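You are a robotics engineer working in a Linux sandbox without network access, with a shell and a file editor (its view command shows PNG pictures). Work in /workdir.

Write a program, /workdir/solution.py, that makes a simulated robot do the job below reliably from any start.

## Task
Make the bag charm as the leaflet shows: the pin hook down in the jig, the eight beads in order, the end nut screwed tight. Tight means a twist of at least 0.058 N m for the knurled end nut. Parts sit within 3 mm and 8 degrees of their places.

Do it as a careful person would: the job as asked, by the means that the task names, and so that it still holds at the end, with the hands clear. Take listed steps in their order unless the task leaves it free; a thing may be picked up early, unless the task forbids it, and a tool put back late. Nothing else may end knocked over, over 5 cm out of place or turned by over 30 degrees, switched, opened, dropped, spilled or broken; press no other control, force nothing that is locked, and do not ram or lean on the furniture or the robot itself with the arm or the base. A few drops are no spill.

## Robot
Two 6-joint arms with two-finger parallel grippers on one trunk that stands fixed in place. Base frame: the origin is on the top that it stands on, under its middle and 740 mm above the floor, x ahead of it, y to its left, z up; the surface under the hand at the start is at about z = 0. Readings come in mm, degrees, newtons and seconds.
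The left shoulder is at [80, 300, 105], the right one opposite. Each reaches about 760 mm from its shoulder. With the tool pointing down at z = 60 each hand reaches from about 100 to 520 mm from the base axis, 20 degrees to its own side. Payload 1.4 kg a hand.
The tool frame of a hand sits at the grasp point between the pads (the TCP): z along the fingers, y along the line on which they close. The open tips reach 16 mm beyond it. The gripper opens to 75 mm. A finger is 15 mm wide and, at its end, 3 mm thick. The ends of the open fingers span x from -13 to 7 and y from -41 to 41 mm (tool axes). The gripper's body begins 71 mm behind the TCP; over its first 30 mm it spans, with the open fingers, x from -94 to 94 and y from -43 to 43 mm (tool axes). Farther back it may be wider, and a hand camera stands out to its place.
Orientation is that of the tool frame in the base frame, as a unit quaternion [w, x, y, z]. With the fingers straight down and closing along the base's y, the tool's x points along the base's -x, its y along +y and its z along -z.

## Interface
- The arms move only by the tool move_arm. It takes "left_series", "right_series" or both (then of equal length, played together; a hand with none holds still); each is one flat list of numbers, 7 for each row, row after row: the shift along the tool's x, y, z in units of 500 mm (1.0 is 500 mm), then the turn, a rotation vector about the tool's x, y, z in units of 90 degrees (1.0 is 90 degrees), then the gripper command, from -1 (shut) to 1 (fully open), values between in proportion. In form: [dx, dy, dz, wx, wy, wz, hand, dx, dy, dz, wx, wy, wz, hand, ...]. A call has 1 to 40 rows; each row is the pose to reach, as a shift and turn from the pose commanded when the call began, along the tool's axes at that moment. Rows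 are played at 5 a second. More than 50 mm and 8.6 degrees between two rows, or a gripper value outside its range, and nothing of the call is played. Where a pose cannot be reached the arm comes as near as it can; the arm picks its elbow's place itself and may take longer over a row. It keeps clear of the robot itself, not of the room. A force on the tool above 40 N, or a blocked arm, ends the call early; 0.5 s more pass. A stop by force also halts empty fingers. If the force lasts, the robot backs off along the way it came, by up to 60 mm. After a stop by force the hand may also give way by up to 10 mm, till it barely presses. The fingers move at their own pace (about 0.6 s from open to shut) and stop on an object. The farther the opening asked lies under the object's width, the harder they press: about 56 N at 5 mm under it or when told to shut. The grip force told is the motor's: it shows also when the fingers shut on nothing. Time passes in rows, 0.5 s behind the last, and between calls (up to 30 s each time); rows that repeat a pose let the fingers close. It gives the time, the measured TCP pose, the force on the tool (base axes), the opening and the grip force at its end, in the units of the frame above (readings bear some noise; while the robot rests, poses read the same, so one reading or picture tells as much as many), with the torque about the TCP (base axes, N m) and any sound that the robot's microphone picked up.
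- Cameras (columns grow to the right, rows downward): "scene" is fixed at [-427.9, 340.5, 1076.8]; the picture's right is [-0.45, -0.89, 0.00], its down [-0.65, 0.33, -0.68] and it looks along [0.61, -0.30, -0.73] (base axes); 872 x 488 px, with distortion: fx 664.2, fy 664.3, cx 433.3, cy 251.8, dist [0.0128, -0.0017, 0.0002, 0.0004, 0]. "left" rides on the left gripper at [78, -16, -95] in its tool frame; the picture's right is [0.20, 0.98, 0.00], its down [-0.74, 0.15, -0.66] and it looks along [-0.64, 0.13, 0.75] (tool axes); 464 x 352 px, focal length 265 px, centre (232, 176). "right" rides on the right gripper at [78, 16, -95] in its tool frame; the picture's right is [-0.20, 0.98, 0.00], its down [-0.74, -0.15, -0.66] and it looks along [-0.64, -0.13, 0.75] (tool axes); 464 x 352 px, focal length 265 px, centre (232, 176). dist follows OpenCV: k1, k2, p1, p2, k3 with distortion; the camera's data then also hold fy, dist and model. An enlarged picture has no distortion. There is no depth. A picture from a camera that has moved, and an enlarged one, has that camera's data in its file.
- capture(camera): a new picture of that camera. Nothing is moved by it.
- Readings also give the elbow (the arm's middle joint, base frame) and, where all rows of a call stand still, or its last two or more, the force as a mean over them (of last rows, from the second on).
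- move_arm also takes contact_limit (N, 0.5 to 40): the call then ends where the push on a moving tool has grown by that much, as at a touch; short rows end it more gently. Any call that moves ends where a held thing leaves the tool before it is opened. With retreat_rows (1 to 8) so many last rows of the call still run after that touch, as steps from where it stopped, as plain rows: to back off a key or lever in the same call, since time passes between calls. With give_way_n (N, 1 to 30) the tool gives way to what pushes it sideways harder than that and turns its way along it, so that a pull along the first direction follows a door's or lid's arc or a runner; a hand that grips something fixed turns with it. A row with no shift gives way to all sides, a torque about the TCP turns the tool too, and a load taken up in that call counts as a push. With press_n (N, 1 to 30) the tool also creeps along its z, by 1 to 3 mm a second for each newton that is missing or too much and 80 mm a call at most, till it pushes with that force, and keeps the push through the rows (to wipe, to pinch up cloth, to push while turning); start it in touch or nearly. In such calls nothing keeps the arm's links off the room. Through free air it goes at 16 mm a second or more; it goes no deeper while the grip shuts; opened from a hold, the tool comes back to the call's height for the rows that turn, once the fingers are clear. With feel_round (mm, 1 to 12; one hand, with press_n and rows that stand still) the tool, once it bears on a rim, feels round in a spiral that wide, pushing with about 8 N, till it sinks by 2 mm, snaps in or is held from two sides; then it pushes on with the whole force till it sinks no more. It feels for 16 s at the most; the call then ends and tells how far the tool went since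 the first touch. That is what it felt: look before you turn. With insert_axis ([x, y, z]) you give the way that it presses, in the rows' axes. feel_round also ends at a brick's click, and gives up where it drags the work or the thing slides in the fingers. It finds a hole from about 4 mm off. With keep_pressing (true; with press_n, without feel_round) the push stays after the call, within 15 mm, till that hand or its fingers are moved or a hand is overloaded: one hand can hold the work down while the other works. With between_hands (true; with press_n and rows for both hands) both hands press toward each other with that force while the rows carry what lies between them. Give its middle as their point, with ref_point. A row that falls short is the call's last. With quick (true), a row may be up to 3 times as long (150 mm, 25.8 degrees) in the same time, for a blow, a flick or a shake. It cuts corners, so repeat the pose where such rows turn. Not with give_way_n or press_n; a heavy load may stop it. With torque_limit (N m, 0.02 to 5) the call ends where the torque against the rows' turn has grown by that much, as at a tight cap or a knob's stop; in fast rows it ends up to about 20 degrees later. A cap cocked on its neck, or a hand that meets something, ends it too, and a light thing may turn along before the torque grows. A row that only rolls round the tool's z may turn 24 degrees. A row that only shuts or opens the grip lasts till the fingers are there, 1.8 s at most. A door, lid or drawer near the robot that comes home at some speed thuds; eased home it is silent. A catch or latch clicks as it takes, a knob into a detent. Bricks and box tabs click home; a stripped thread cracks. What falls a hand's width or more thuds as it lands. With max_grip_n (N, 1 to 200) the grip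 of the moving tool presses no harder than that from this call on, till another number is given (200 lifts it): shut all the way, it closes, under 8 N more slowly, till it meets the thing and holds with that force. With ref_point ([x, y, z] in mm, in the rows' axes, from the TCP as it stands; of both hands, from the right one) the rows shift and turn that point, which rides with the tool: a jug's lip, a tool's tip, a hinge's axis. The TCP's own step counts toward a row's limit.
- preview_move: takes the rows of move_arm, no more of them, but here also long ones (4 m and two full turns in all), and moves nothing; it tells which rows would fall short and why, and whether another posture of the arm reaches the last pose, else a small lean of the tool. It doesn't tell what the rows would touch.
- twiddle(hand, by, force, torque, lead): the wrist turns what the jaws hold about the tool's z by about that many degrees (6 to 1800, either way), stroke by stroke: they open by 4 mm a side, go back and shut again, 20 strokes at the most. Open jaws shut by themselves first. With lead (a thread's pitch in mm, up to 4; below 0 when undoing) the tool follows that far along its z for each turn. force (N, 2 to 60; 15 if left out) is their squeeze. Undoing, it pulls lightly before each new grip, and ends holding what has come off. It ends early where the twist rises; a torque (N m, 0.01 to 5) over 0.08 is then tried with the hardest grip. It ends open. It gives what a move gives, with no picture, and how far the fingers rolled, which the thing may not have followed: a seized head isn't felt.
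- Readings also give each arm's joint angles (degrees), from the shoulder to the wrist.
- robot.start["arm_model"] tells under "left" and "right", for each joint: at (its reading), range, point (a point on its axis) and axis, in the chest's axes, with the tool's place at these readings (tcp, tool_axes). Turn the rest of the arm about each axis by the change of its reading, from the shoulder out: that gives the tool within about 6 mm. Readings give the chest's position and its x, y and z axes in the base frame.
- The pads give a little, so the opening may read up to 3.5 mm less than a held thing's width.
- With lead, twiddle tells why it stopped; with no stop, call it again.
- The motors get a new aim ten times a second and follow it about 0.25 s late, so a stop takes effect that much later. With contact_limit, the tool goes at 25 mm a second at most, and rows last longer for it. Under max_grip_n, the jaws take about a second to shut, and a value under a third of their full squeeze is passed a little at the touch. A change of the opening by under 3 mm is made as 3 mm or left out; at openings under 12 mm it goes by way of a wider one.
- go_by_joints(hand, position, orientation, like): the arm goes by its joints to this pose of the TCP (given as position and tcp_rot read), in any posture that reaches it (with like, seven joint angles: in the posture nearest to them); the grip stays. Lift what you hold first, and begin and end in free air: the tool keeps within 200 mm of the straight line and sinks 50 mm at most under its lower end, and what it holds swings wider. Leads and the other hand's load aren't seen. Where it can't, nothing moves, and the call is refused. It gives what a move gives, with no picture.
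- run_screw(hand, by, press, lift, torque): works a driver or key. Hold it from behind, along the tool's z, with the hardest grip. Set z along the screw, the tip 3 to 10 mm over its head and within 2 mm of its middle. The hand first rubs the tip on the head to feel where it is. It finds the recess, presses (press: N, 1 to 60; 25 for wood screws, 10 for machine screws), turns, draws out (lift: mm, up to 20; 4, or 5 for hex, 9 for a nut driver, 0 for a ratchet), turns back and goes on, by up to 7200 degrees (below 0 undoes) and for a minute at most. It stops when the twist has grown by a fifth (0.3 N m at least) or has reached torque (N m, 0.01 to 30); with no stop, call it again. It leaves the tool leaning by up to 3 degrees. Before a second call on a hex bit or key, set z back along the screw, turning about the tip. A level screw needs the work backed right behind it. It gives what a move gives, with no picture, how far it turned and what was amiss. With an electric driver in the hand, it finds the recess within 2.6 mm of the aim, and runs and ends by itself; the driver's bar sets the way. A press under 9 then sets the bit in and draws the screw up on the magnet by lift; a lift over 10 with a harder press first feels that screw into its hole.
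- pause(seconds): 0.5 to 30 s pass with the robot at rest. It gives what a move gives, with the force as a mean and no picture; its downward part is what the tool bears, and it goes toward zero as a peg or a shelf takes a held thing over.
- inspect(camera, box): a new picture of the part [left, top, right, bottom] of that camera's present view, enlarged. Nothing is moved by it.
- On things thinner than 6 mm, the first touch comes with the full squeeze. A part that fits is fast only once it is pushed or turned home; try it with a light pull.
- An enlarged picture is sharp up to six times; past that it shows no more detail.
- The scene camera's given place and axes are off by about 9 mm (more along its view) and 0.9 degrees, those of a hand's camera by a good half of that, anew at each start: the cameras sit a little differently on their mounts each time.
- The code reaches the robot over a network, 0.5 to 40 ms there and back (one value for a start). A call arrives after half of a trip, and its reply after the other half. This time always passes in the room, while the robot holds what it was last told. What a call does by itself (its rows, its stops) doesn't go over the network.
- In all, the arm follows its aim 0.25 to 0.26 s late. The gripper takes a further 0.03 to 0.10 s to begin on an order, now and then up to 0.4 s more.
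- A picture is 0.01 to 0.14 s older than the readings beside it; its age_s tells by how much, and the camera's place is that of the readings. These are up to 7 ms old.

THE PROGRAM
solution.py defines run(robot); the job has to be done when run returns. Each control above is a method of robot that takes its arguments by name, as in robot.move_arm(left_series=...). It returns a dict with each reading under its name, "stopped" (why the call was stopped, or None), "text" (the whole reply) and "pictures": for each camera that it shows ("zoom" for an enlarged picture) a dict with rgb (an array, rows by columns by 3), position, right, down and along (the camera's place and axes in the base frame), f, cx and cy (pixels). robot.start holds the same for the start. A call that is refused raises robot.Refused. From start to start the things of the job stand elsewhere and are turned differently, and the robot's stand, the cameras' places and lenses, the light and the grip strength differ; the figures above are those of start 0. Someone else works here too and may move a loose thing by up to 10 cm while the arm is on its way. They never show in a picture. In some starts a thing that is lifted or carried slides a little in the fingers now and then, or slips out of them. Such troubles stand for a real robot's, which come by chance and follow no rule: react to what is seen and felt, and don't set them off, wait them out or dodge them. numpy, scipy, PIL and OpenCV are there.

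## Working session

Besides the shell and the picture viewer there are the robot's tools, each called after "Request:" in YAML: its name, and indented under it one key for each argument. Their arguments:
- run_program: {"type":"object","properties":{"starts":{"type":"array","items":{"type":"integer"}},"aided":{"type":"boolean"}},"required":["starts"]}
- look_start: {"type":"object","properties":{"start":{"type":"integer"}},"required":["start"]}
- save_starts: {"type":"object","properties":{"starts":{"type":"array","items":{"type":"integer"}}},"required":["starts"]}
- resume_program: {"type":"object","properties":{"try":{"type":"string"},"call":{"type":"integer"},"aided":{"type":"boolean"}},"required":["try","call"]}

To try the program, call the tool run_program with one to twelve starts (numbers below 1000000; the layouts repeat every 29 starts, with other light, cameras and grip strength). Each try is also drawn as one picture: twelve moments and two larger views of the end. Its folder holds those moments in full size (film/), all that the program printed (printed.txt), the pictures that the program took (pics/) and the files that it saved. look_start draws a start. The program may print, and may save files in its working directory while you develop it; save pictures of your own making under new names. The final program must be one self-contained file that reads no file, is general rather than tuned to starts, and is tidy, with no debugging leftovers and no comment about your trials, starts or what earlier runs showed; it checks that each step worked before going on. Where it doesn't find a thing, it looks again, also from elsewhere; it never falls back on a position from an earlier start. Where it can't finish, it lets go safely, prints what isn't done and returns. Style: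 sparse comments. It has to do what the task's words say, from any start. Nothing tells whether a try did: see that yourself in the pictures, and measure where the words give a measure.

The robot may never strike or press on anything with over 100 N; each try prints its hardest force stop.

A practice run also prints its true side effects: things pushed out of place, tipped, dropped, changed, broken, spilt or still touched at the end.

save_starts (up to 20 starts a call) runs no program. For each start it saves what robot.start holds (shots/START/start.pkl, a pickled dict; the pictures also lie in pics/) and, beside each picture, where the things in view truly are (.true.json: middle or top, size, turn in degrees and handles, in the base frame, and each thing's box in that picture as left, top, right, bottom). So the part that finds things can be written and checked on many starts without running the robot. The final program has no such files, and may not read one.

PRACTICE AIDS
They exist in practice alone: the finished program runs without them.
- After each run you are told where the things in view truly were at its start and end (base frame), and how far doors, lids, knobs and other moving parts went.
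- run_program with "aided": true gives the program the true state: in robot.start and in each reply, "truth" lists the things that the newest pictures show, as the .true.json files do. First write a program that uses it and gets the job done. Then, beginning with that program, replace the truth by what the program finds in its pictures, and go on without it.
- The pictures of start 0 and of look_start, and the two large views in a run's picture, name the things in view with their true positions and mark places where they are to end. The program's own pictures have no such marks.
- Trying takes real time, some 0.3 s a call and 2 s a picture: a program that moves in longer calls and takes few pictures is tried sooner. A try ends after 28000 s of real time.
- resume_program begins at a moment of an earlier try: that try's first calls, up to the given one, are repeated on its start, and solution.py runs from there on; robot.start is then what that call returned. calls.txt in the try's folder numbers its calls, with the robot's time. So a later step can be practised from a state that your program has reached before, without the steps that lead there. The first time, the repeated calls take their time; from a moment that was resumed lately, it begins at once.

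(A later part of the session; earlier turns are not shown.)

```bash
cd /workdir && cat src/vision.py src/shapes.py
```

```text
# ---------------------------------------------------------------- pictures

# log(red / green) and log(blue / green), less those of the table top
TINTS = {"table": (0, 0), "grey": (-0.29, 0.26), "wood": (-0.12, -0.17), "gold": (-0.05, -0.5),
         "orange": (0.41, -0.33), "teal": (-1.1, 0.31), "purple": (0.14, 0.97), "pink": (0.1, 0.41),
         "green": (-0.79, -0.2)}


def log_colours(rgb):
    """Brightness and two colour ratios, as logarithms."""
    r, g, b = np.moveaxis(np.log(np.asarray(rgb, np.float32) + 4), -1, 0)
    return np.stack([(r + g + b) / 3, r - g, b - g], -1)


def table_colour(rgb):
    colours = log_colours(cv2.blur(rgb, (3, 3))[::2, ::2]).reshape(-1, 3)
    middle = np.array([4.55, 0.37, -0.35])
    for spread in (0.2, 0.12, 0.08):
        near = (norm(colours[:, 1:] - middle[1:]) < spread) & (colours[:, 0] > 3.8)
        if near.mean() < 0.04:
            return None
        middle = np.median(colours[near], 0)
    return middle


def sample(image, uv):
    """Values at picture positions, where pixel centres lie at halves."""
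    at = (np.reshape(uv, (-1, 2)) - 0.5).astype(np.float32)
    rows = -(-len(at) // 1000)
    padded = np.resize(at, (rows, 1000, 2))
    values = cv2.remap(image, padded, None, cv2.INTER_LINEAR, borderMode=cv2.BORDER_REPLICATE)
    return values.reshape(rows * 1000, -1)[:len(at)].reshape(np.shape(uv)[:-1] + image.shape[2:])


class FixedCamera:
    USUAL, SPREAD = np.zeros(6), np.r_[7.0, 7.0, 16.0, [0.8 * DEG] * 3]
    side, joints = "scene", np.zeros(6)

    def __init__(self, picture):
        self.errors = np.zeros(6)
        self.given = np.array(picture["position"]), picture_axes(picture)

    def picture_joints(self, picture):
        return self.joints

    def camera_pose(self, joints, errors=None):
        errors = self.errors if errors is None else errors
        batch = np.shape(joints)[:-1]
        return (np.broadcast_to(self.given[0] + self.given[1] @ errors[:3], batch + (3,)),
                np.broadcast_to(self.given[1] @ turn(errors[3:]), batch + (3, 3)))


class View:
    """A picture, with the pose of its camera by the present calibration."""

    def __init__(self, camera, picture, table):
        self.camera, self.table = camera, table
        self.rgb = np.ascontiguousarray(picture["rgb"])
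        self.f, self.centre = picture["f"], np.array([picture["cx"], picture["cy"]])
        self.size = np.array(self.rgb.shape[1::-1])
        self.joints = camera.picture_joints(picture)
        self.hands, self.fields = [], {}
        self.update()

    def update(self):
        self.eye, self.axes = self.camera.camera_pose(self.joints)
        self.tools = [(arm.pose_at(q), opening) for arm, q, opening in self.hands]

    def slide(self, by):
        self.eye = self.eye + by
        self.tools = [((p + by * (hand[0] is self.camera), R), opening)
                      for hand, ((p, R), opening) in zip(self.hands, self.tools)]

    def covered(self, points):
        hidden = np.zeros(len(points), bool)
        for pose, opening in self.tools:
            if norm(pose[0] - points[0]) < norm(self.eye - points[0]) + 50:
                hidden |= behind_fingers(self.eye, points, pose, opening)
        return hidden

    def colours(self, blur=0.7):
        return log_colours(cv2.GaussianBlur(self.rgb.astype(np.float32), (0, 0), blur)) - self.table.astype(np.float32)

    def depth(self, points):
        return (points - self.eye) @ self.axes[:, 2]

    def project(self, points):
        v = (points - self.eye) @ self.axes
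        return v[..., :2] / np.maximum(v[..., 2:], 1.0) * self.f + self.centre

    def inside(self, uv, border=0):
        return np.all((uv > border) & (uv < self.size - border), -1)

    def ray(self, uv):
        v = (np.asarray(uv) - self.centre) / self.f
        return unit(v @ self.axes[:, :2].T + self.axes[:, 2])

    def on_level(self, uv, z):
        ray = self.ray(uv)
        return self.eye + ray * ((z - self.eye[2]) / np.minimum(ray[..., 2], -1e-3))[..., None]


def is_tint(colours, name, within):
    return norm(colours[..., 1:] - np.array(TINTS[name], np.float32)) < within


def find_leaflet(views, around=None):
    """Place and yaw of the leaflet's lower edge: printed paper with table before and beside it."""
    slope = np.array([0, np.sin(LEAFLET_LEAN), np.cos(LEAFLET_LEAN)])
    half = LEAFLET_WIDTH / 2
    x, up = grid(np.linspace(8 - half, half - 8, 11), [6, 40, 90, 150, 210, 260, 290])
    sheet = x[:, None] * X + up[:, None] * slope
    edge = np.array([x * X - 9 * Y for x in np.linspace(5 - half, half - 5, 24)])
    sides = np.array([s * (half + 9) * X + up * slope for s in (-1, 1) for up in np.linspace(0, 150, 10)])
    maps = []
    for view in views:
        colours = view.colours()
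        table = is_tint(colours, "table", 0.15) & (colours[..., 0] > -0.7)
        paper = is_tint(colours, "grey", 0.16) & (colours[..., 0] > 0.35)
        ink = cv2.morphologyEx(colours[..., 0], cv2.MORPH_BLACKHAT, np.ones((9, 9))) > 0.25
        printed = np.minimum(cv2.blur((ink * cv2.blur(paper * 1.0, (9, 9))).astype(np.float32), (31, 31)) * 40, 1)
        maps.append(((paper * (0.3 + printed) - 1.5 * table).astype(np.float32),
                     (table - 0.7 * paper).astype(np.float32)))

    def scores(x, y, yaw):
        feet, axes = np.stack([x, y, 0 * x], -1)[:, None], np.swapaxes(spin(2, yaw), 1, 2)
        total = 0
        for view, (inner, outer) in zip(views, maps):
            for points, image, weight in ((sheet, inner, 2.0), (edge, outer, 1.0), (sides, outer, 0.7)):
                uv = view.project(feet + points @ axes)
                total = total + weight * (sample(image, uv) * view.inside(uv)).mean(1)
        return total

    def best(x, y, yaw, count):
        found = np.concatenate([scores(x[i:i + 4000], y[i:i + 4000], yaw[i:i + 4000]) for i in range(0, len(x), 4000)])
        return [(found[i], x[i], y[i], yaw[i]) for i in np.argsort(-found)[:count]]

    def polish(guess):
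        for step in (8, 4, 2):
            dx, dy, dyaw = grid(*[np.arange(-2, 3) * step] * 3)
            guess = best(guess[1] + dx, guess[2] + dy, guess[3] + dyaw / half, 1)[0]
        return guess

    if around is None:
        x, y, yaw = grid(np.arange(100, 750, 20.0), np.arange(-500, 520, 20.0), np.arange(-200, 25, 7.5) * DEG)
        facing = np.abs(wrap(np.arctan2(y, x - 200) - yaw - np.pi / 2)) < 70 * DEG
        guesses = best(x[facing], y[facing], yaw[facing], 12)
    else:
        dx, dy, dyaw = grid(*[np.arange(-3, 4) * 10.0] * 3)
        guesses = best(around[0][0] + dx, around[0][1] + dy, around[1] + dyaw / half, 3)
    score, x, y, yaw = max(map(polish, guesses))
    return (np.array([x, y, 0.0]), yaw), score


def paint_spheres(view, centres, radii):
    """Marks the pixels that these spheres cover."""
    mask = np.zeros(view.rgb.shape[:2], np.uint8)
    for centre, radius, depth in zip(centres, radii, view.depth(centres)):
        if depth > radius + 25:
            ball = centre + radius * unit(np.array(list(itertools.product((-1, 0, 1), repeat=3))))
            cv2.fillConvexPoly(mask, cv2.convexHull(view.project(ball).astype(np.int32)), 1)
    return mask > 0


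def paint_hull(view, points):
    mask = np.zeros(view.rgb.shape[:2], np.uint8)
    points = points[view.depth(points) > 20]
    if len(points) > 2:
        cv2.fillConvexPoly(mask, cv2.convexHull(view.project(points).astype(np.int32)), 1)
    return mask > 0


def leaflet_points(foot, yaw, border=0.0):
    x, up = grid(np.linspace(-1, 1, 9) * (LEAFLET_WIDTH / 2 + border), np.linspace(0, LEAFLET_LENGTH + border, 7))
    return foot + np.c_[x, up * np.sin(LEAFLET_LEAN), up * np.cos(LEAFLET_LEAN)] @ spin(2, yaw).T


# tint, tolerance, range of brightness and radius of the beads that stand out by colour
BLOBS = {"teal": ("teal", 0.55, -1.3, 2, 9.5), "purple": ("purple", 0.42, -1.3, 2, 11.0),
         "orange": ("orange", 0.24, -0.7, 2, 12.8), "pink": ("pink", 0.19, -0.2, 2, 10.3),
         "green": ("green", 0.38, -1.0, 2, 11.0), "white": ("grey", 0.17, 0.25, 2, 10.3),
         "gold": ("gold", 0.23, -0.2, 2, 8.5), "black": ("grey", 0.25, -3, -0.4, 10.0)}


def bead_coloured(colours, name):
    tint, within, dimmest, brightest, _ = BLOBS[name]
    return is_tint(colours, tint, within) & (colours[..., 0] > dimmest) & (colours[..., 0] < brightest)


def colour_blobs(view, hidden):
    """Bead-sized round patches of each bead colour: kind and picture position."""
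    colours = view.colours()
    found = []
    for kind, (*_, radius) in BLOBS.items():
        mask = bead_coloured(colours, kind)
        for outline in cv2.findContours(mask.astype(np.uint8), cv2.RETR_EXTERNAL, cv2.CHAIN_APPROX_NONE)[0]:
            moments = cv2.moments(cv2.convexHull(outline))
            if moments["m00"] < 12 or cv2.contourArea(outline) < 0.6 * moments["m00"]:
                continue
            uv = np.array([moments["m10"], moments["m01"]]) / moments["m00"] + 0.5
            place, ray = view.on_level(uv, 10), view.ray(uv)
            expected = radius * view.f / view.depth(place) / np.sqrt(ray @ view.axes[:, 2])
            size = (np.sqrt(moments["m00"] / np.pi) + 0.5) / expected
            spread = np.linalg.eigvalsh([[moments["mu20"], moments["mu11"]], [moments["mu11"], moments["mu02"]]])
            if (ray[2] < -0.3 and 0.62 < size < 1.35 and spread[1] < 3.5 * spread[0]
                    and view.inside(uv, expected) and not hidden[int(uv[1]), int(uv[0])]):
                found.append((kind, uv, size))
    return found


class Mosaic:
    """The table from above at one level: the median of what the views show there."""

    CELL, CORNER, SHAPE = 2.5, np.array([-250, -700]), (420, 560)

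    @classmethod
    def at(cls, image, points):
        cell = np.clip(np.rint((points[..., :2] - cls.CORNER) / cls.CELL).astype(int), 0, np.array(cls.SHAPE) - 1)
        return image[cell[..., 0], cell[..., 1]]

    def __init__(self, views, masks, level):
        flat = np.dstack(np.indices(self.SHAPE)) * self.CELL + self.CORNER
        self.places = np.dstack([flat, np.full(self.SHAPE, level)]).astype(np.float32)
        layers = np.full(self.places.shape + (len(views),), 9999, np.int16)
        count, self.bare = np.zeros(self.SHAPE, int), np.zeros(self.SHAPE, bool)
        for number, (view, mask) in enumerate(zip(views, masks)):
            local = (self.places - view.eye.astype(np.float32)) @ view.axes.astype(np.float32)
            uv = local[..., :2] / np.maximum(local[..., 2:], 1) * np.float32(view.f) + view.centre.astype(np.float32)
            seen = view.inside(uv, 2) & (local[..., 2] > 50) & (view.eye[2] - level > 0.45 * norm(local))
            seen[seen] = ~mask[tuple(uv[seen].astype(int).T[::-1])]
            if seen.any():
                colours = sample(view.colours(), uv[seen])
                layers[seen, :, number] = 1000 * colours
                self.bare[seen] |= is_tint(colours, "table", 0.14) & (colours[:, 0] > -0.9)
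                count += seen
        layers.sort()
        middle = sum(np.take_along_axis(layers, np.maximum(count - k, 0)[..., None, None] // 2, -1)[..., 0] for k in (0, 1))
        self.seen = count > 0
        self.colours = np.where(self.seen[..., None], middle / 2000, 0).astype(np.float32)

    def rectangles(self, likeness, half, count):
        """The best places and yaws of rectangles filled with likeness and bare around, with scores."""
        span = int((norm(half) + 14) / self.CELL)
        offsets = np.stack(np.meshgrid(*[np.arange(-span, span + 1) * self.CELL] * 2, [0], indexing="ij"), -1)[:, :, 0]
        best, yaws = np.zeros((2,) + self.SHAPE)
        for yaw in np.arange(0, 180, 4) * DEG:
            beyond = (np.abs(offsets @ spin(2, yaw))[..., :2] - half).max(-1)
            inner, outer = beyond < 0, (beyond > 2) & (beyond < 14)
            score = cv2.filter2D(likeness.astype(np.float32), -1, inner / inner.sum() - outer / outer.sum())
            yaws[score > best] = yaw
            best = np.maximum(best, score)
        found = []
        for _ in range(count):
            at = np.unravel_index(best.argmax(), best.shape)
            yaw = yaws[at]
            found.append((best[at], (self.places[at] * [1.0, 1, 0], spin(2, yaw))))
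            best[to_box(self.places, self.places[at], yaw, np.r_[half, 1]) < half[1]] = -1
        return found

    def oddness(self):
        around = cv2.medianBlur(np.clip(self.colours * 60 + 128, 0, 255).astype(np.uint8), 13) / 60 - 128 / 60
        return np.minimum(norm((self.colours - around) * [0.6, 1, 1]), 0.4)

    def spots(self, count):
        """Places of bead-sized spots that differ from what lies around them, the plainest first."""
        odd = cv2.GaussianBlur(self.oddness(), (0, 0), 1.3)
        odd = (odd - 0.8 * cv2.blur(odd, (13, 13))) * cv2.erode(self.seen.astype(np.uint8), np.ones((7, 7)))
        peaks = np.argwhere((odd == cv2.dilate(odd, np.ones((7, 7)))) & (odd > 0.03))
        peaks = peaks[np.argsort(-odd[tuple(peaks.T)])[:count]]
        return self.places[tuple(peaks.T)].astype(float)


# ------------------------------------------------- shapes and their fitting

HOLE = 3.1


def ring(radius, z, count=72):
    a = np.arange(count) * 2 * np.pi / count
    return np.c_[radius * np.cos(a), radius * np.sin(a), np.full(count, z)]


def rectangle(half_x, half_y, z, x=0.0):
    return np.array([(x + s * half_x, t * half_y, z) for s, t in ((-1, -1), (1, -1), (1, 1), (-1, 1))], float)


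def trace(corners, gap, closed=True):
    """Evenly spaced points and directions along a line through corners."""
    corners = np.r_[corners, corners[:1]] if closed else np.asarray(corners, float)
    steps = np.diff(corners, axis=0)
    length = np.r_[0, np.cumsum(norm(steps))]
    count = max(2, int(length[-1] / gap))
    at = (np.arange(count) + 0.5) / count * length[-1]
    i = np.searchsorted(length, at) - 1
    return corners[i] + unit(steps[i]) * (at - length[i])[:, None], unit(steps[i])


def outline(points, eye):
    """The corners of a convex body's outline as seen from the eye."""
    v = (points - eye) @ axes_along(unit(points.mean(0) - eye))
    hull = cv2.convexHull((1e3 * v[:, :2] / v[:, 2:]).astype(np.float32), returnPoints=False)
    return points[hull.ravel()]


class Solid:
    """A convex body with lines on its faces, given as (corners, normal of the face; None on a round side)."""

    def __init__(self, points, lines, gap):
        self.points, self.gap = points, gap
        self.lines = [(*trace(corners, gap), normal) for corners, normal in lines]

    def edges(self, eye):
        parts = [trace(outline(self.points, eye), self.gap)]
        for points, directions, normal in self.lines:
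            facing = np.sum(unit(eye - points) * (unit(points * [1, 1, 0]) if normal is None else normal), -1) > 0.15
            parts.append((points[facing], directions[facing]))
        return [np.concatenate(part) for part in zip(*parts)]


class Wire:
    """A round wire along corners, with a radius at each."""

    def __init__(self, corners, radii, gap):
        self.points, self.directions = trace(corners, gap, closed=False)
        length = np.r_[0, np.cumsum(norm(np.diff(corners, axis=0)))]
        at = (np.arange(len(self.points)) + 0.5) / len(self.points) * length[-1]
        self.radii = np.interp(at, length, np.broadcast_to(radii, len(length)))[:, None]

    def edges(self, eye):
        aside = unit(np.cross(self.directions, eye - self.points)) * self.radii
        return np.r_[self.points + aside, self.points - aside], np.r_[self.directions, self.directions]


class Ribs:
    """Lines along the axis on the side of a cylinder that faces the eye."""

    def __init__(self, radius, half_height):
        self.points = np.concatenate([ring(radius, z, 36) for z in np.linspace(-half_height, half_height, 6)])

    def edges(self, eye):
        facing = np.sum(unit(eye - self.points) * unit(self.points * [1, 1, 0]), -1)
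        points = self.points[facing >= min(0.35, facing.max())]
        return points, np.tile(UP, (len(points), 1))


class Group:
    def __init__(self, *shapes):
        self.shapes = shapes

    def edges(self, eye):
        return [np.concatenate(part) for part in zip(*(shape.edges(eye) for shape in self.shapes))]


class Raised:
    def __init__(self, shape, by):
        self.shape, self.by = shape, by * UP

    def edges(self, eye):
        points, directions = self.shape.edges(eye - self.by)
        return points + self.by, directions


class Stack:
    """Solids at heights on one axis, seen from above; those from the blank one on only hide the others."""

    def __init__(self, levels, blank=None):
        self.levels, self.blank = levels, blank

    def edges(self, eye):
        parts = []
        for number, (solid, height) in enumerate(self.levels[:self.blank]):
            points, directions = Raised(solid, height).edges(eye)
            shown = np.ones(len(points), bool)
            for cover, level in self.levels[number + 1:number + 3]:
                rim = outline(cover.points + level * UP, eye) - eye
                sides = (points - eye) @ np.cross(rim, np.roll(rim, 1, 0)).T
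                shown &= (sides > 0).any(1) & (sides < 0).any(1)
            parts.append((points[shown], directions[shown]))
        return [np.concatenate(part) for part in zip(*parts)]


def turned_part(profile, holes=(-1, 1)):
    """A body of revolution from its upper half's (radius, height) pairs, ending at the flat's rim."""
    flat, top = profile[-1]
    points = np.concatenate([ring(r, s * z) for r, z in profile for s in (-1, 1)])
    lines = [(ring(flat, s * top), s * UP) for s in (-1, 1)] + [(ring(HOLE, s * top), s * UP) for s in holes]
    if len(profile) == 2:
        lines += [(ring(profile[0][0], s * profile[0][1]), None) for s in (-1, 1)]
    return Solid(points, lines, 0.9)


def ball(radius, flat, half_height):
    angles = np.linspace(0, np.arccos(flat / radius), 12)
    return turned_part([(radius * np.cos(a), half_height * np.sin(a) / np.sin(angles[-1])) for a in angles])


def barrel(radius, flat, half_height):
    return turned_part([(radius - (radius - flat) * s * s, s * half_height) for s in np.linspace(0, 1, 8)])


def cube(half, chamfer):
    faces = [spin(0, k * np.pi / 2) for k in range(4)] + [spin(1, s * np.pi / 2) for s in (-1, 1)]
    lines = [(rectangle(half - chamfer, half - chamfer, half) @ R.T, R @ UP) for R in faces]
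    return Solid(np.concatenate([corners for corners, _ in lines]), lines, 0.9)


def block(half_x, half_y, height, gap, marks=()):
    top = rectangle(half_x, half_y, height)
    return Solid(np.r_[top, top * [1, 1, 0]], [(corners, UP) for corners in (top, *marks)], gap)


class Kind:
    def __init__(self, name, shape, width, height, count):
        self.name, self.shape, self.count = name, shape, count
        self.width, self.height = width, height
        self.square = name in ("purple", "green")


KINDS = {kind.name: kind for kind in (
    Kind("gold", turned_part([(9, 3.3), (7.85, 4.5)]), 18, 9, 2),
    Kind("teal", barrel(8.45, 6.5, 10), 17, 20, 2),
    Kind("white", ball(10, 5.5, 9), 20, 18, 2),
    Kind("orange", ball(12.4, 6.25, 11.55), 25, 23, 1),
    Kind("purple", cube(8.5, 1.0), 17, 17, 1),
    Kind("nut", turned_part([(7.55, 6.35), (6.35, 7.6)], holes=()), 15, 15, 1),
    Kind("pink", ball(10, 5.5, 9), 20, 18, 1),
    Kind("green", cube(8.5, 1.0), 17, 17, 1),
    Kind("black", barrel(8.45, 6.5, 10), 17, 20, 1))}
ORDER = ["gold", "teal", "white", "orange", "white", "purple", "teal", "gold"]
NUT, KNURL = KINDS["nut"], Ribs(7.5, 5.0)

BOARD_TOP, JIG_TOP, REST_TOP = 10.0, 33.5, 6.0
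BOARD_HALF, JIG_HALF, REST_HALF = np.array([[85.0, 60.0], [39.9, 24.9], [65.0, 20.0]])
BOARD = block(*BOARD_HALF, BOARD_TOP, 5.0)
JIG = block(*JIG_HALF, JIG_TOP, 1.5, [rectangle(9.35, 3.0, JIG_TOP)])
REST = block(*REST_HALF, REST_TOP, 2.5)
LYING_FLAT = [8, 8, 0.01, 1e-4, 1e-4, 0.15]

# the pin's origin lies under its collar, its z runs to the tip and its x across the hook
COLLAR, PIN_TIP, HOOK_END, PIN_RESTING = 3.0, 146.5, -28.0, 21.5
LOOP = np.array([(1.2, 0, -1.5), (3.5, 0, -4.2), (7, 0, -14), (7, 0, -20.6), (4, 0, -25.1), (0, 0, -26.25)])
HOOK = Wire(np.r_[LOOP, LOOP[-2::-1] * [-1, 1, 1]], 1.8, 0.6)
DISC = Solid(np.r_[ring(6, 0), ring(6, COLLAR)], [(ring(6, 0), -UP), (ring(6, COLLAR), UP)], 0.6)
POINT = Solid(np.r_[ring(1.5, -10), ring(1.5, -2.5), ring(0.45, 0)], [], 0.25)


def rod(low, high, gap=1.2):
    return Wire(np.array([low, high])[:, None] * UP, 1.5, gap)


SHANK = Group(DISC, rod(COLLAR + 2, PIN_TIP - 10), Raised(POINT, PIN_TIP))
PIN_ENDS = Group(HOOK, DISC, rod(COLLAR + 2, PIN_TIP - 10, 4.0), Raised(POINT, PIN_TIP))
PIN = Kind("pin", Group(HOOK, SHANK), 3, PIN_TIP, 1)
FINGER = np.array([(-0.2, -2, -0.9), (-11, -2, -0.9), (0.5, -2, -14), (-22.5, -2, -14), (0, -0.1, 0), (0, 1, 0),
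                   (-0.1, 1.2, -0.9), (1, 2.8, -14), (-21, 2.8, -14), (-11, 1.2, -0.9)])


def behind_fingers(eye, points, pose, opening):
    """Which points the fingers or body of a hand at this pose hide from the eye."""
    p, R = pose
    eye, points = (eye - p) @ R, (points - p) @ R
    hidden = np.zeros(len(points), bool)
    for sign, out in itertools.product((-1, 1), (0.4, 2, 5, 9, 14, 20)):
        share = (sign * (opening / 2 + out) - eye[1]) / (points[:, 1] - eye[1] + 1e-9)
        x, _, z = (eye + share[:, None] * (points - eye)).T
        thick = np.interp(z, [-60, -8, 16], [30, 6, 3])
        hidden |= ((share > 0) & (share < 1) & (z < 17) & (z > -70) & (out < thick)
                   & (x < 7.5 - 0.06 * z) & (x > np.interp(z, [-60, -30, 17], [-70, -41, -5])))
    share = (-62 - eye[2]) / (points[:, 2] - eye[2] + 1e-9)
    x, y, _ = (eye + share[:, None] * (points - eye)).T
    return hidden | ((share > 0) & (share < 1) & (x < 14) & (x > -95) & (np.abs(y) < 50))


def seen_edges(view, shape, pose):
    """World points of a shape's visible edges, their picture positions and normals there."""
    p, R = pose
    points, directions = shape.edges((view.eye - p) @ R)
    points, directions = p + points @ R.T, directions @ R.T
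    uv = view.project(points)
    along = unit(view.project(points + 0.1 * directions) - uv)
    keep = view.inside(uv, 3) & ~view.covered(points)
    return points[keep], uv[keep], along[keep] @ [[0, 1], [-1, 0]], keep.mean()


def edge_field(view, shrink):
    """Edge direction as a doubled-angle vector of up to unit length, at a lower resolution."""
    if shrink not in view.fields:
        image = view.rgb.astype(np.float32)
        if shrink > 1:
            image = cv2.resize(image, None, fx=1 / shrink, fy=1 / shrink, interpolation=cv2.INTER_AREA)
        image = cv2.GaussianBlur(image, (0, 0), 0.8 if shrink > 1 else 1.1)
        light = image.mean(2, keepdims=True) + 30
        dx, dy = (cv2.Sobel(image, -1, *order) / (8 * light) for order in ((1, 0), (0, 1)))
        xx, yy, xy = (dx * dx).sum(2), (dy * dy).sum(2), (dx * dy).sum(2)
        view.fields[shrink] = np.stack([xx - yy, 2 * xy], -1) / (xx + yy + 0.035 ** 2)[..., None]
    return view.fields[shrink]


def doubled(normals):
    return np.c_[normals[:, 0] ** 2 - normals[:, 1] ** 2, 2 * normals[:, 0] * normals[:, 1]]


def match(view, shape, poses, reach, grain=0.5, count=3):
    """The best of these poses, each slid across the view by up to reach; grain is mm a cell."""
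    scale = view.f / view.depth(poses[0][0])
    shrink = max(1, int(round(grain * scale)))
    r = int(np.ceil(reach * scale / shrink))
    field = np.pad(edge_field(view, shrink), ((r, r + 1), (r, r + 1), (0, 0)))
    windows = np.lib.stride_tricks.sliding_window_view(field, (2 * r + 1, 2 * r + 1), (0, 1))
    found = []
    for p, R in poses:
        _, uv, normals, _ = seen_edges(view, shape, (p, R))
        if len(uv) < 12:
            continue
        column, row = (uv / shrink).astype(int).T
        scores = np.einsum("nc,ncij->ij", doubled(normals).astype(np.float32), windows[row, column]) / (len(uv) + 25)
        i, j = np.unravel_index(scores.argmax(), scores.shape)
        ray = view.ray(view.project(p) + shrink * np.array([j - r, i - r]))
        found.append((float(scores[i, j]), (view.eye + ray * norm(p - view.eye), R)))
    return sorted(found, key=lambda f: -f[0])[:count]


def edge_offsets(view, uv, normals, reach):
    """How far along each normal the likeliest edge lies, and how clear it is (0 to 1)."""
    if "smooth" not in view.fields:
        view.fields["smooth"] = cv2.GaussianBlur(view.rgb.astype(np.float32), (0, 0), 0.7)
    step = max(0.5, reach / 12)
    steps = np.arange(-int(reach / step) - 2, int(reach / step) + 3) * step
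    across = normals @ [[0, 1], [-1, 0]]
    at = uv[:, None, None] + steps[:, None, None] * normals[:, None, None] + np.array([[-1.5], [0], [1.5]]) * across[:, None, None]
    profile = sample(view.fields["smooth"], at).mean(2)
    slope = norm(profile[:, 2:] - profile[:, :-2]) / (2 * step) / (profile.mean((1, 2))[:, None] + 30)
    before, middle, after = slope[:, :-2], slope[:, 1:-1], slope[:, 2:]
    clear = middle ** 2 / (middle ** 2 + 0.03 ** 2) * ((middle >= before) & (middle > after))
    pick = (clear * middle ** 0.3 * np.exp(-(steps[2:-2] / reach) ** 2)).argmax(1)
    a, b, c = (v[np.arange(len(uv)), pick] for v in (before, middle, after))
    return steps[2:-2][pick] + step * np.clip(0.5 * (a - c) / (a - 2 * b + c - 1e-9), -0.5, 0.5), clear[np.arange(len(uv)), pick]


class Fit:
    """A shape's pose, fitted to the edges in some views.

    It is held to the prior pose by spread: shifts and turns along and about the given axes.
    """

    def __init__(self, views, shape, pose, spread, axes=np.eye(3), prior=None, reach=1.2):
        self.p, self.R = pose
        prior = pose if prior is None else prior
        hold = np.kron(np.eye(2), axes.T) / np.asarray(spread, float)[:, None]
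        for share in (1, 1, 0.6, 0.4, 0.25, 0.2, 0.2):
            rows, wants = [hold], [-hold @ np.r_[self.p - prior[0], rotvec(self.R @ prior[1].T)]]
            support, facings, self.shown = [], [np.zeros((10, 2))], 0.0
            for view in views:
                points, uv, normals, shown = seen_edges(view, shape, self.pose)
                if len(points) < 8:
                    continue
                scale = view.f / view.depth(points)
                span = max(2.0, reach * share * scale.mean())
                offset, clear = edge_offsets(view, uv, normals, span)
                push = normals @ view.axes[:, :2].T - np.sum(normals * (uv - view.centre), 1)[:, None] / view.f * view.axes[:, 2]
                weight = np.sqrt(clear / (1 + (offset / (0.35 * span)) ** 2)) / max(1.0, 0.12 * scale.mean())
                rows.append(np.c_[push, np.cross(points - self.p, push)] * (scale * weight)[:, None])
                wants.append(offset * weight)
                facing = np.sum(sample(edge_field(view, 1), uv + offset[:, None] * normals) * doubled(normals), 1)
                support.append(np.maximum(facing, 0) * np.exp(-(offset / max(1.0, 0.2 * scale.mean())) ** 2))
                facings.append(doubled(normals))
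                self.shown = max(self.shown, shown)
            rows = np.concatenate(rows)
            self.doubt = np.linalg.inv(rows.T @ rows)
            change = self.doubt @ (rows.T @ np.concatenate(wants))
            self.p, self.R = self.p + change[:3], turn(change[3:]) @ self.R
        support = np.concatenate([np.zeros(10)] + support)
        self.one_sided = norm(support @ np.concatenate(facings)) / (support.sum() + 1e-9)
        self.score, self.evidence = support.mean(), (support - 0.3).sum()

    @property
    def pose(self):
        return self.p, self.R


def search(view, shape, poses, reach, spread, axes=np.eye(3), grain=0.5, count=3, others=()):
    """The best fit that grows from the best matches; None if the shape is out of view."""
    fits = [Fit([view, *others], shape, pose, spread, axes, reach=2.4 * grain)
            for _, pose in match(view, shape, poses, reach, grain, count)]
    return max(fits, key=lambda fit: fit.evidence, default=None)
```

```bash
cd /workdir && cat src/calib.py src/survey.py src/find.py
```

```text
# ------------------------------------------------------------- calibration

class Mark:
    """A thing at rest that the cameras are calibrated on: x, y, z and yaw."""

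    def __init__(self, place, yaw=0.0, level=None, doubt=6.0):
        self.state = np.r_[place, yaw]
        self.level, self.doubt = place[2] if level is None else level, doubt

    @property
    def pose(self):
        return self.state[:3], spin(2, self.state[3])


class Sighting:
    """The direction, and perhaps the distance, at which a camera saw a point of a mark."""

    def __init__(self, view, mark, uv, blur, point=(0, 0, 0), distance=None):
        self.camera, self.joints, self.mark, self.point = view.camera, view.joints, mark, point
        self.direction = view.ray(uv) @ view.axes
        self.noise = np.hypot(blur / view.f, 0.0006)
        self.distance = distance


def damped(off):
    """Misfit vectors, shortened where they are too long to be trusted."""
    size = norm(off)[..., None] + 1e-9
    return (off * np.sqrt(4 * np.log1p(size ** 2 / 4)) / size).ravel()


def adjust(cameras, sightings, tips=()):
    """Fits the cameras' and joints' errors and the marks' places to all sightings.

    The points of the sightings in tips are fingertips, in the tool's axes.
    """
    marks = list(dict.fromkeys(s.mark for s in sightings))
    ends = np.cumsum([0] + [len(camera.errors) for camera in cameras])
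    usual, spread = (np.concatenate([getattr(camera, name) for camera in cameras]) for name in ("USUAL", "SPREAD"))
    groups = [[s for s in sightings if s.camera is camera] for camera in cameras]
    sightings = sum(groups, [])
    joints = [np.reshape([s.joints for s in group], (-1, 6)) for group in groups]
    index = np.array([marks.index(s.mark) for s in sightings])
    point, direction, noise = (np.array([getattr(s, name) for s in sightings], float) for name in ("point", "direction", "noise"))
    distance = np.array([s.distance or np.inf for s in sightings])
    first = np.array([mark.state for mark in marks])
    level, doubt = np.array([(mark.level, mark.doubt) for mark in marks]).T
    cache = {}

    def misfits(x):
        errors = np.split(usual + x[:ends[-1]] * spread, ends[1:-1])
        for camera, q, e in zip(cameras, joints, errors):
            if camera not in cache or np.any(cache[camera][0] != e):
                cache[camera] = (e, *camera.camera_pose(q, e))
        eye, axes = (np.concatenate([cache[camera][k] for camera in cameras]) for k in (1, 2))
        states = first + x[ends[-1]:].reshape(-1, 4) * [1, 1, 1, 0.02]
        world = states[index, :3] + np.einsum("nij,nj->ni", spin(2, states[index, 3]), point)
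        seen = np.einsum("ni,nij->nj", world - eye, axes)
        off = np.c_[np.cross(unit(seen), direction) / noise[:, None], (norm(seen) / distance - np.isfinite(distance)) / 0.012]
        mounts = {arm: arm.camera_in_tool(errors[cameras.index(arm)]) for arm in {s.camera for s in tips}}
        aside = [np.cross(unit((s.point - mounts[s.camera][0]) @ mounts[s.camera][1]), s.direction) / s.noise for s in tips]
        return np.concatenate([damped(off), damped(np.reshape(aside, (-1, 3))), x[:ends[-1]], x[ends[-1]:] / 200,
                               (states[:, 2] - level) / doubt])

    x = np.r_[(np.concatenate([camera.errors for camera in cameras]) - usual) / spread, np.zeros(first.size)]
    result = least_squares(misfits, x, max_nfev=30, xtol=1e-4, ftol=1e-4)
    for camera, e in zip(cameras, np.split(usual + result.x[:ends[-1]] * spread, ends[1:-1])):
        camera.errors = e
    for mark, state in zip(marks, first + result.x[ends[-1]:].reshape(-1, 4) * [1, 1, 1, 0.02]):
        mark.state = state
    for s, off in zip(sightings, result.fun[:4 * len(sightings)].reshape(-1, 4)):
        s.misfit = off


def clusters(places, radius, count):
    """Index lists of the biggest groups of places that lie within radius of one of them."""
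    near = norm(places[:, None, :2] - places[None, :, :2]) < radius
    groups = []
    while near.any() and len(groups) < count:
        members = np.flatnonzero(near[near.sum(1).argmax()])
        groups.append(members)
        near[:, members] = near[members] = False
    return groups


def rest_level(kind, z):
    """The height of a standing part's middle, on the table or on a board, whichever is nearer z."""
    return kind.height / 2 + BOARD_TOP * (z > kind.height / 2 + BOARD_TOP / 2)


def calibrate_roughly(cameras, blobs, tips):
    """Calibrates on colour blobs (view, kind's name, position); gives the beads as (kind, mark)."""
    beads = []
    for radius, blur, names in ((70, 4.0, ("purple", "orange", "pink", "green")), (28, 1.5, BLOBS), (14, 0.7, BLOBS), (11, 0.5, BLOBS)):
        known, beads, sightings = beads, [], []
        for name in names:
            kind, seen = KINDS[name], [(view, uv) for view, n, uv in blobs if n == name]
            for view, _ in seen:
                view.update()
            places = np.reshape([view.on_level(uv, kind.height / 2 + 5) for view, uv in seen], (-1, 3))
            for members in clusters(places, radius, kind.count):
                mark = Mark(np.median(places[members], 0))
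                for other, before in known:
                    if other is kind and radius < 20 and norm(before.state[:2] - mark.state[:2]) < 12:
                        mark.level, mark.doubt = rest_level(kind, before.state[2]), 3.0 if radius > 12 else 1.5
                if len(members) > 1:
                    beads.append((kind, mark))
                    vague = 2.5 if name in ("gold", "white") else 1
                    sightings += [Sighting(view, mark, uv, vague * blur * view.f / 265) for view, uv in (seen[i] for i in members)]
        if sightings:
            adjust(cameras, sightings, tips)
    return beads


def fingertip(view, sign):
    """A sighting of one open finger's tip in an enlarged picture of its own camera, or None."""
    arm = view.camera
    (p, R), opening = view.tools[[hand[0] for hand in view.hands].index(arm)]
    view.tools = []
    point = np.array([6, sign * (opening / 2 + 2), 16])
    tip = p + R @ point
    fit = search(view, Solid(FINGER * [1, sign, 1], [], 0.25), [(tip, R)], 14, [5, 5, 0.01] + [1e-4] * 3,
                 axes_along(unit(tip - view.eye)), grain=0.25)
    return Sighting(view, None, view.project(fit.p), 1.0, point) if fit and fit.score > 0.35 else None


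# -------------------------------------------------------------- the survey

# inward turn, radius, height, swing and tilt of the poses that each arm looks from
SURVEY = [(-25, 200, 190, 0, 12), (15, 200, 190, 0, 12), (55, 200, 190, 0, 12), (95, 200, 190, 10, 15),
          (85, 300, 160, -55, 15), (65, 340, 180, 45, 22), (50, 400, 200, -10, 28), (25, 300, 130, 55, 25),
          (5, 380, 170, -10, 20), (-5, 330, 130, 75, 10)]
OUTSKIRTS = [(130, 200, 190, 0, 20), (100, 330, 190, 20, 25), (30, 470, 170, 0, 35), (0, 470, 170, 0, 35),
             (-30, 370, 190, 0, 25), (-70, 230, 190, 0, 15), (-120, 200, 190, 0, 15)]


def scene_tiles(bench):
    return [bench.zoom(bench.scene, uv, 2.7) for uv in itertools.product((145, 436, 727), (81, 244, 407))]


def look_round(bench, poses):
    """Yields the view from each of these poses of each arm."""
    for arm in bench.arms.values():
        bench.park(bench.other(arm))
        for pose in poses:
            q = bench.polar_pose(arm, *pose)
            if q is not None:
                bench.travel(arm, q, grip=75)
                yield bench.capture(arm)
    bench.park(arm)


def gather_views(bench):
    """Wide views, close-ups of beads and fingertip sightings from all three cameras."""
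    for arm in bench.arms.values():
        bench.park(arm)
    wide, close, tips = scene_tiles(bench), [], []
    for number, view in enumerate(look_round(bench, SURVEY)):
        arm = view.camera
        wide.append(view)
        spots = [uv for _, uv, _ in colour_blobs(view, bench.hidden(view))]
        close += [bench.zoom(arm, uv, 6) for uv in spots if norm(view.on_level(uv, 10) - view.eye) < 480]
        for sign in (-1, 1) if number % 3 == 1 else ():
            p, R = arm.pose
            tips.append(fingertip(bench.close_up(arm, p + R @ [4, sign * 39, 12], 20), sign))
    return wide, close, [tip for tip in tips if tip]


def upright_poses(kind, p):
    return [(p, spin(2, yaw * DEG)) for yaw in (range(0, 90, 10) if kind.square else [0])]


def calibrate(bench, wide, close, tips):
    """Calibrates the arms and cameras on the beads, and gives those."""
    blobs = [(view, name, uv) for view in wide for name, uv, _ in colour_blobs(view, bench.hidden(view))]
    beads = calibrate_roughly(bench.cameras, blobs, tips)
    for reach in (6, 2):
        sightings = []
        for view in close + [view for view in wide if view.camera is bench.scene]:
            view.update()
            for kind, mark in beads:
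                p = mark.state[:3]
                if view.inside(view.project(p), 12 * view.f / view.depth(p)):
                    fit = search(view, kind.shape, upright_poses(kind, p), reach, [6, 6, 6, 0.01, 0.01, 1], count=2)
                    if fit and fit.score > 0.38:
                        sightings.append(Sighting(view, mark, view.project(fit.p), 0.5))
            view.fields.clear()
        for kind, mark in beads:
            mark.level, mark.doubt = rest_level(kind, mark.state[2] - 2), 0.5
        if len(sightings) < 12:
            raise Trouble("too few beads are in view to calibrate on")
        adjust(bench.cameras, sightings, tips)
    for view in wide + close:
        view.update()
    return [Part(kind, mark.pose) for kind, mark in beads if any(s.mark is mark for s in sightings)]


def fit_fixture(views, masks, shape, pose):
    def shows(view, mask):
        uv = view.project(pose[0] + 15 * UP)
        return view.inside(uv, 20) and not mask[int(uv[1]), int(uv[0])] and 50 < view.depth(pose[0]) < 2 * view.f

    views = [view for view, mask in zip(views, masks) if shows(view, mask)]
    return Fit(views, shape, Fit(views, shape, pose, LYING_FLAT, reach=7).pose, LYING_FLAT, reach=2.5)


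def woodiness(mosaic):
    colours = mosaic.colours
    return np.clip(-4 * (colours[..., 1] + colours[..., 2]), 0, 1) * is_tint(colours, "wood", 0.3) * (colours[..., 0] > -0.2)


def clutter_map(bench, mosaic):
    """Distances to the large unknown things: where no view shows bare table."""
    flat = mosaic.places * [1, 1, 0]
    known = [to_fixture(flat, *fixture) for fixture in bench.fixtures()] + [to_feet(flat) - 10]
    unknown = (mosaic.seen & ~mosaic.bare & (np.min(known, 0) > 8)).astype(np.uint8)
    large = cv2.morphologyEx(unknown, cv2.MORPH_OPEN, cv2.getStructuringElement(cv2.MORPH_ELLIPSE, (13, 13)))
    return np.maximum(cv2.distanceTransform(1 - large, cv2.DIST_L2, 5) * mosaic.CELL - 10, 0)


def find_fixtures(bench, views):
    """Finds the leaflet, the boards, the jig, the pin's rest and the clutter."""
    for _ in range(2):
        bench.leaflet = find_leaflet(views[:9] + views[9::2], bench.leaflet)[0]
    bench.leaflet_doubt = 15.0
    masks = [bench.hidden(view) for view in views]
    low, high = Mosaic(views, masks, 9), Mosaic(views, masks, JIG_TOP)

    def best(found, shape):
        fits = [fit_fixture(views, masks, shape, pose) for _, pose in found]
        return sorted([fit for fit in fits if fit.score > 0.2], key=lambda fit: -fit.score)

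    jigs = best(high.rectangles(woodiness(high), JIG_HALF, 3), JIG)
    if not jigs:
        raise Trouble("the jig was not found")
    bench.jig = jigs[0].pose
    grey = is_tint(low.colours, "grey", 0.17) & (low.colours[..., 0] > 0)
    bench.boards = [fit.pose for fit in best(low.rectangles(grey, BOARD_HALF, 3), BOARD)[:2]]
    wood = woodiness(low) * (to_fixture(low.places, bench.jig, JIG_BOXES) > 12)
    bench.rest = next((fit.pose for fit in best(low.rectangles(wood, REST_HALF, 2), REST)), None)
    bench.clutter = clutter_map(bench, low)
    for view in views:
        view.fields.clear()


def survey(bench):
    bench.leaflet = find_leaflet([bench.make_view(bench.scene, bench.robot.start["pictures"]["scene"])])[0]
    wide, close, tips = gather_views(bench)
    bench.parts = calibrate(bench, wide, close, tips)
    bench.views = wide
    find_fixtures(bench, wide)


# ---------------------------------------------------------- finding things

def resting_poses(kind, p):
    if kind.square:
        return upright_poses(kind, p)
    slants = [(0, 0)] + [(tilt, yaw) for tilt, step in ((25, 60), (50, 36), (70, 30)) for yaw in range(0, 360, step)]
    return [(p, spin(2, yaw * DEG) @ spin(1, tilt * DEG)) for tilt, yaw in slants + [(90, y) for y in range(0, 180, 15)]]


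def lowest(kind, pose):
    return pose[0][2] + (kind.shape.points @ pose[1][2]).min()


def levelled(kind, R):
    """The axes, set exactly upright or lying where they nearly are."""
    z = R[:, 2]
    if kind.square:
        z = R[:, np.abs(R[2]).argmax()]
    flat = min((np.sign(z[2]) * UP, unit(z * [1, 1, 0])), key=lambda way: -way @ z)
    return turn(np.cross(z, flat)) @ R if flat @ z > np.cos(6 * DEG) else R


def settle(bench, view, kind, pose):
    """Slides a pose along the line of sight until the part rests on what lies under it."""
    p, R = pose[0], levelled(kind, pose[1])
    ray = unit(p - view.eye)
    options = {level: p + ray * (level - lowest(kind, (p, R))) / ray[2] for level in (0, REST_TOP, BOARD_TOP, JIG_TOP)}
    level = min(options, key=lambda z: norm(options[z] - p) + 40 * (bench.ground(options[z]) != z))
    return options[level], R


def has_colour(view, kind, pose):
    """Whether what shows inside the part's outline is coloured like it."""
    p, R = pose
    rim = trace(outline(p + kind.shape.points @ R.T, view.eye), 2.0)[0]
    points = np.concatenate([p + share * (rim - p) for share in (0.25, 0.5, 0.7, 0.85)])
    points = points[view.inside(view.project(points)) & ~view.covered(points)]
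    if len(points) < 10:
        return False
    colours = sample(view.colours(), view.project(points))
    if kind is NUT:
        return all(bead_coloured(colours, name).mean() < 0.25 for name in ("teal", "purple", "orange", "pink", "green", "gold"))
    if kind.name == "white":
        return (is_tint(colours, "grey", 0.25) & (colours[:, 0] > 0)).mean() > 0.35
    return bead_coloured(colours, kind.name).mean() > (0.1 if kind.name == "gold" else 0.25)


def knurling(view, kind, pose):
    """How plainly the nut's ribs show at this pose, up to 1."""
    if kind is not NUT:
        return 0.0
    _, uv, normals, _ = seen_edges(view, KNURL, pose)
    return np.sum(sample(edge_field(view, 1), uv) * doubled(normals)) / (len(uv) + 10) if len(uv) else 0.0


def is_shown(view, kind, fit):
    least = 0.27 if knurling(view, kind, fit.pose) > 0.53 else {"nut": 0.41, "white": 0.4, "gold": 0.33}.get(kind.name, 0.25)
    return fit.score > least and fit.shown > 0.5 and fit.one_sided < 0.55 and has_colour(view, kind, fit.pose)


def recognise(bench, view, kind, place, reach, count=5):
    """The fit of a resting part near a place, or None; count poses are tried besides the upright one."""
    grain = max(0.5, 1.2 * view.depth(place) / view.f)
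    poses, tipped = resting_poses(kind, place), Group(kind.shape, KNURL) if kind is NUT else kind.shape
    matches = match(view, kind.shape, poses[:1], reach, grain) + match(view, tipped, poses[1:], reach, grain, count)
    fits = [Fit([view], kind.shape, pose, [6, 6, 6, 0.25, 0.25, 0.25], reach=2.4 * grain) for _, pose in matches]
    fits = [fit for fit in fits if is_shown(view, kind, fit) and -12 < lowest(kind, fit.pose) - bench.ground(fit.p) < 14]
    if not fits:
        return None
    best = max(fits, key=lambda fit: fit.evidence + 5 * (abs(fit.R[2, 2]) > 0.99) + 50 * knurling(view, kind, fit.pose))
    best.p, best.R = settle(bench, view, kind, best.pose)
    return best


def hole_contrast(view, part, direction):
    """How much the middle of a part's face differs from the rest of that face."""
    face, axes = part.p + direction * part.kind.height / 2, axes_along(direction)
    colours = view.colours()
    core, rest = (sample(colours, view.project(face + np.concatenate([ring(r, 0, 16) for r in radii]) @ axes.T))
                  for radii in ((0.6, 1.3, 2.0), (4.0, 5.0)))
    return float(np.percentile(norm(core - np.median(rest, 0)), 70) - np.median(norm(rest - np.median(rest, 0))))


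def find_hole(bench, part, view):
    """Turns the nut's or the cube's axes so that the hole opens at its lower end."""
    x, y, z = part.R.T
    faces = sorted([x, y, z, -x, -y, -z] if part.kind.square else [z, -z], key=lambda face: -face[2])
    for _ in range(4):
        for face in list(faces):
            centre = part.p + face * part.kind.height / 2
            if (face @ unit(view.eye - centre) > 0.3 and bench.sight(view.eye, centre, [], [part], 3.0) > 0.15
                    and not view.covered(centre[None])[0]):
                holed = hole_contrast(view, part, face) > 0.2
                faces = [face] if holed else [f for f in faces if f @ face < 0.5 and (f @ face > -0.5 or not part.kind.square)]
                if all(abs(f @ faces[0]) > 0.5 for f in faces) and len(faces) < (3 if part.kind.square else 2):
                    across = min((x, y, z), key=lambda axis: abs(axis @ faces[0]))
                    part.R = np.c_[across, np.cross(-faces[0], across), -faces[0]]
                    return
        open_faces = [f for f in faces if f[2] > -0.5]
        face = max(open_faces or faces, key=lambda f: bench.sight(part.p + 200 * unit(f + UP), part.p + 8 * f, [], [part], 3.0))
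        arm = bench.look(part.p + 8 * face, lambda way: 2 * np.minimum(way @ face, 0.7), without=[part], skip=3.0)
        view = bench.close_up(arm, part.p, 22)
        fit = search(view, part.kind.shape, [part.pose], 8, [4, 4, 4, 0.03, 0.03, 0.03])
        if fit:
            view.slide(part.p - fit.p)
    raise Trouble(f"the hole of the {part.kind.name} part was not seen")


def slanting(tried):
    """The merit of looking down at half a right angle, from another side than before."""
    return lambda way: -2 * np.abs(way[:, 2] - 0.7) - sum(np.maximum(way @ other - 0.6, 0) * 3 for other in tried)


def examine(bench, part):
    """Looks at a resting part from near and corrects its pose; tells whether it is there."""
    tried, found, one_way = [], [], part.kind.square or part.kind is NUT
    while len(tried) < 2 + bool(found) and all(fit.score < (0.4 if one_way else 0.58) for fit, _ in found):
        view = bench.close_up(bench.look(part.p, slanting(tried), without=[part]), part.p, 28)
        tried.append(unit(view.eye - part.p))
        fit = recognise(bench, view, part.kind, part.p, 12, 24)
        if fit:
            found.append((fit, view))
    if found:
        fit, view = max(found, key=lambda pair: pair[0].score)
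        part.p, part.R = fit.pose
        if one_way:
            find_hole(bench, part, view)
    return bool(found)


def on_an_edge(bench, place):
    """Whether a place is on the outline of a fixture or of the clutter, where spots show that are no parts."""
    outlines = [to_box((place - p) @ R, 0, 0.0, np.array([*boxes[0][2:4], 999])) for (p, R), boxes in bench.fixtures()]
    return np.abs(outlines).min() < 7 or Mosaic.at(bench.clutter, place) < 20 or to_feet(place) < 8


def candidates(bench, kind, views, near):
    """Places where the views show something that may be this part and is not yet accounted for."""
    masks = [bench.hidden(view) for view in views]
    blobs = np.reshape([view.on_level(uv, 12) for view, mask in zip(views, masks)
                        for name, uv, _ in colour_blobs(view, mask) if name == kind.name], (-1, 3))
    blobs = [np.median(blobs[members], 0) for members in clusters(blobs, 15, 6)] if len(blobs) else []
    spots = sorted(Mosaic(views, masks, 13).spots(120), key=lambda spot: on_an_edge(bench, spot))
    x, y = grid([-64, -21, 21, 64], [-40, 0, 40])
    cells = [place for p, R in bench.boards for place in p + np.c_[x, y, 0 * x + 19] @ R.T]
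    things, fresh = [part.p for part in bench.parts], []
    for place in blobs + spots + cells:
        above = place[None] * [1, 1, 0] + 20 * UP
        if (all(norm(place[:2] - p[:2]) > 15 for p in things) and min(norm(place - shoulder(side)) for side in SIDE) < 740
                and bench.distance(above, bench.parts + bench.boards)[0] > 2):
            things.append(place)
            fresh.append(place)
    if near is not None:
        fresh.sort(key=lambda place: norm(place[:2] - near[:2]) > 130)
    return fresh[:12] + [place for place in fresh[12:] if bench.ground(place) == BOARD_TOP or kind is NUT][:30]


def hunt(bench, kind, views, near, moves):
    """Checks the candidates in close-ups, first from the scene camera, then from up to moves places of an arm."""
    places = candidates(bench, kind, views, near)
    for move in range(moves + 1):
        if not places:
            break
        try:
            camera = bench.look(places[0], slanting([]), (240, 300, 370), skip=15.0) if move else bench.scene
        except Trouble:
            places.pop(0)
            continue
        whole = bench.zoom(camera, (0, 0), 1)
        hidden, checked = bench.hidden(whole), [0]
        for number, place in enumerate(places):
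            uv = whole.project(place)
            if whole.inside(uv, 25) and not hidden[int(uv[1]), int(uv[0])] and (not move or norm(place - whole.eye) < 400):
                checked.append(number)
                fit = recognise(bench, bench.close_up(camera, place, 40), kind, place, 24)
                if fit and all(norm(fit.p - part.p) > 12 for part in bench.parts):
                    bench.parts.append(Part(kind, fit.pose))
                    return bench.parts[-1]
        places = [place for number, place in enumerate(places) if not move or number not in checked]
    return None


def fresh_views(bench, near):
    """Yields ever wider sets of views: around the place where a thing was lost, then of the whole table."""
    if near is None:
        yield bench.views
    else:
        views = []
        for _ in range(3):
            arm = bench.look(near, slanting([unit(view.eye - near) for view in views]), (300, 370), skip=30.0)
            views.append(bench.capture(arm))
        yield views
    for poses in (OUTSKIRTS, SURVEY + OUTSKIRTS):
        views = list(look_round(bench, poses))
        yield views + scene_tiles(bench)


def find_part(bench, kind, near=None):
    for views in fresh_views(bench, near):
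        part = hunt(bench, kind, views, near, 5)
        if part:
            return part
    raise Trouble(f"a {kind.name} part was not found")


def lay_pin(bench, view, pose):
    """The pose of a pin that shows like this and rests on its rest or on the ground."""
    p, R = pose
    uv = view.project(np.array([p, p + PIN_TIP * R[:, 2]]))
    ends = view.on_level(uv, PIN_RESTING)
    if bench.rest is None or to_fixture(ends.mean(0) * [1, 1, 0], bench.rest, REST_BOXES[:1]) > 0:
        ends = np.array([view.on_level(at, bench.ground(view.on_level(at, 10)) + r) for at, r in zip(uv, (6, 1.3))])
    return ends[0], turn(np.cross(R[:, 2], unit(ends[1] - ends[0]))) @ R


def lying_pin(middle, way, roll=0.0):
    return middle - 60 * way, np.c_[UP, np.cross(way, UP), way] @ spin(2, roll)


def rolled(views, pose):
    """The fit of the hook at that turn about the pin's length at which it shows best."""
    p, R = pose
    fits = [Fit(views, HOOK, (p, R @ spin(2, roll * DEG)), [0.3] * 3 + [0.005, 0.005, 0.04], R, reach=0.8)
            for roll in range(-90, 90, 10)]
    return max(fits, key=lambda fit: fit.score)


def examine_pin(bench, middle, way):
    """Looks for the pin about a place, along a direction either way; notes its pose and tells whether it is there."""
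    tried = []
    poses = [lying_pin(middle, spin(2, yaw * DEG) @ way * sense, roll)
             for yaw in np.arange(-6, 7, 1.5) for sense in (-1, 1) for roll in (0, np.pi / 2)]
    for _ in range(2):
        arm = bench.look(middle, lambda ways: slanting(tried)(ways) - np.abs(ways @ way), (300, 370), [bench.pin], 12.0)
        whole = bench.close_up(arm, middle, 120)
        tried.append(unit(whole.eye - middle))
        fits = [search(whole, shape, poses, 40, [6, 6, 6, 0.05, 0.05, 0.05], grain=0.7, count=5) for shape in (PIN.shape, PIN_ENDS)]
        if None in fits:
            continue
        p, R = lay_pin(bench, whole, max(fits, key=lambda fit: fit.score).pose)
        arm = bench.look(p, lambda ways: slanting([])(ways) - 2 * np.abs(ways @ R[:, 2] + 0.4), without=[bench.pin], skip=12.0)
        near = bench.close_up(arm, p, 40)
        for reach in (12, 28):
            fit = search(near, SHANK, [(p, R)], reach, [3, 3, 3, 0.003, 0.01, 0.01], R[:, [2, 0, 1]])
            hook = fit and rolled([near], fit.pose)
            if hook and min(hook.score, fit.score) > 0.25 and abs(hook.R[:, 1] @ unit(near.eye - p)) > 0.2:
                bench.pin = Pin(lay_pin(bench, near, hook.pose))
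                return True
    return False


def streaks(bench, views):
    """The middles and directions of thin straight streaks on the table, the plainest first."""
    found = []
    for view in views:
        mosaic = Mosaic([view], [bench.hidden(view)], 4)
        odd = mosaic.oddness() * cv2.erode(mosaic.seen.astype(np.uint8), np.ones((5, 5)))
        free = to_fixture(mosaic.places, bench.jig, JIG_BOXES) > 10
        found += mosaic.rectangles(odd * free, np.array([60, 2.6]), 3)
    lines = []
    for score, (p, R) in sorted(found, key=lambda line: -line[0]):
        if score > 0.04 and all(norm(across(p - q, way)) > 15 or abs(R[:, 0] @ way) < 0.98 for q, way in lines):
            lines.append((p + 4 * UP, R[:, 0]))
    return lines


def find_pin(bench, near=None):
    if bench.pin is not None:
        near = bench.pin.at(60)
        if examine_pin(bench, near, unit(bench.pin.R[:, 2] * [1, 1, 0])):
            return
    elif near is None and bench.rest is not None:
        near = bench.rest[0] + PIN_RESTING * UP
        if examine_pin(bench, near, bench.rest[1][:, 0]):
            return
    bench.pin = None
    for views in fresh_views(bench, near):
        if any(examine_pin(bench, *line) for line in streaks(bench, views)[:4]):
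            return
    raise Trouble("the pin was not found")
```

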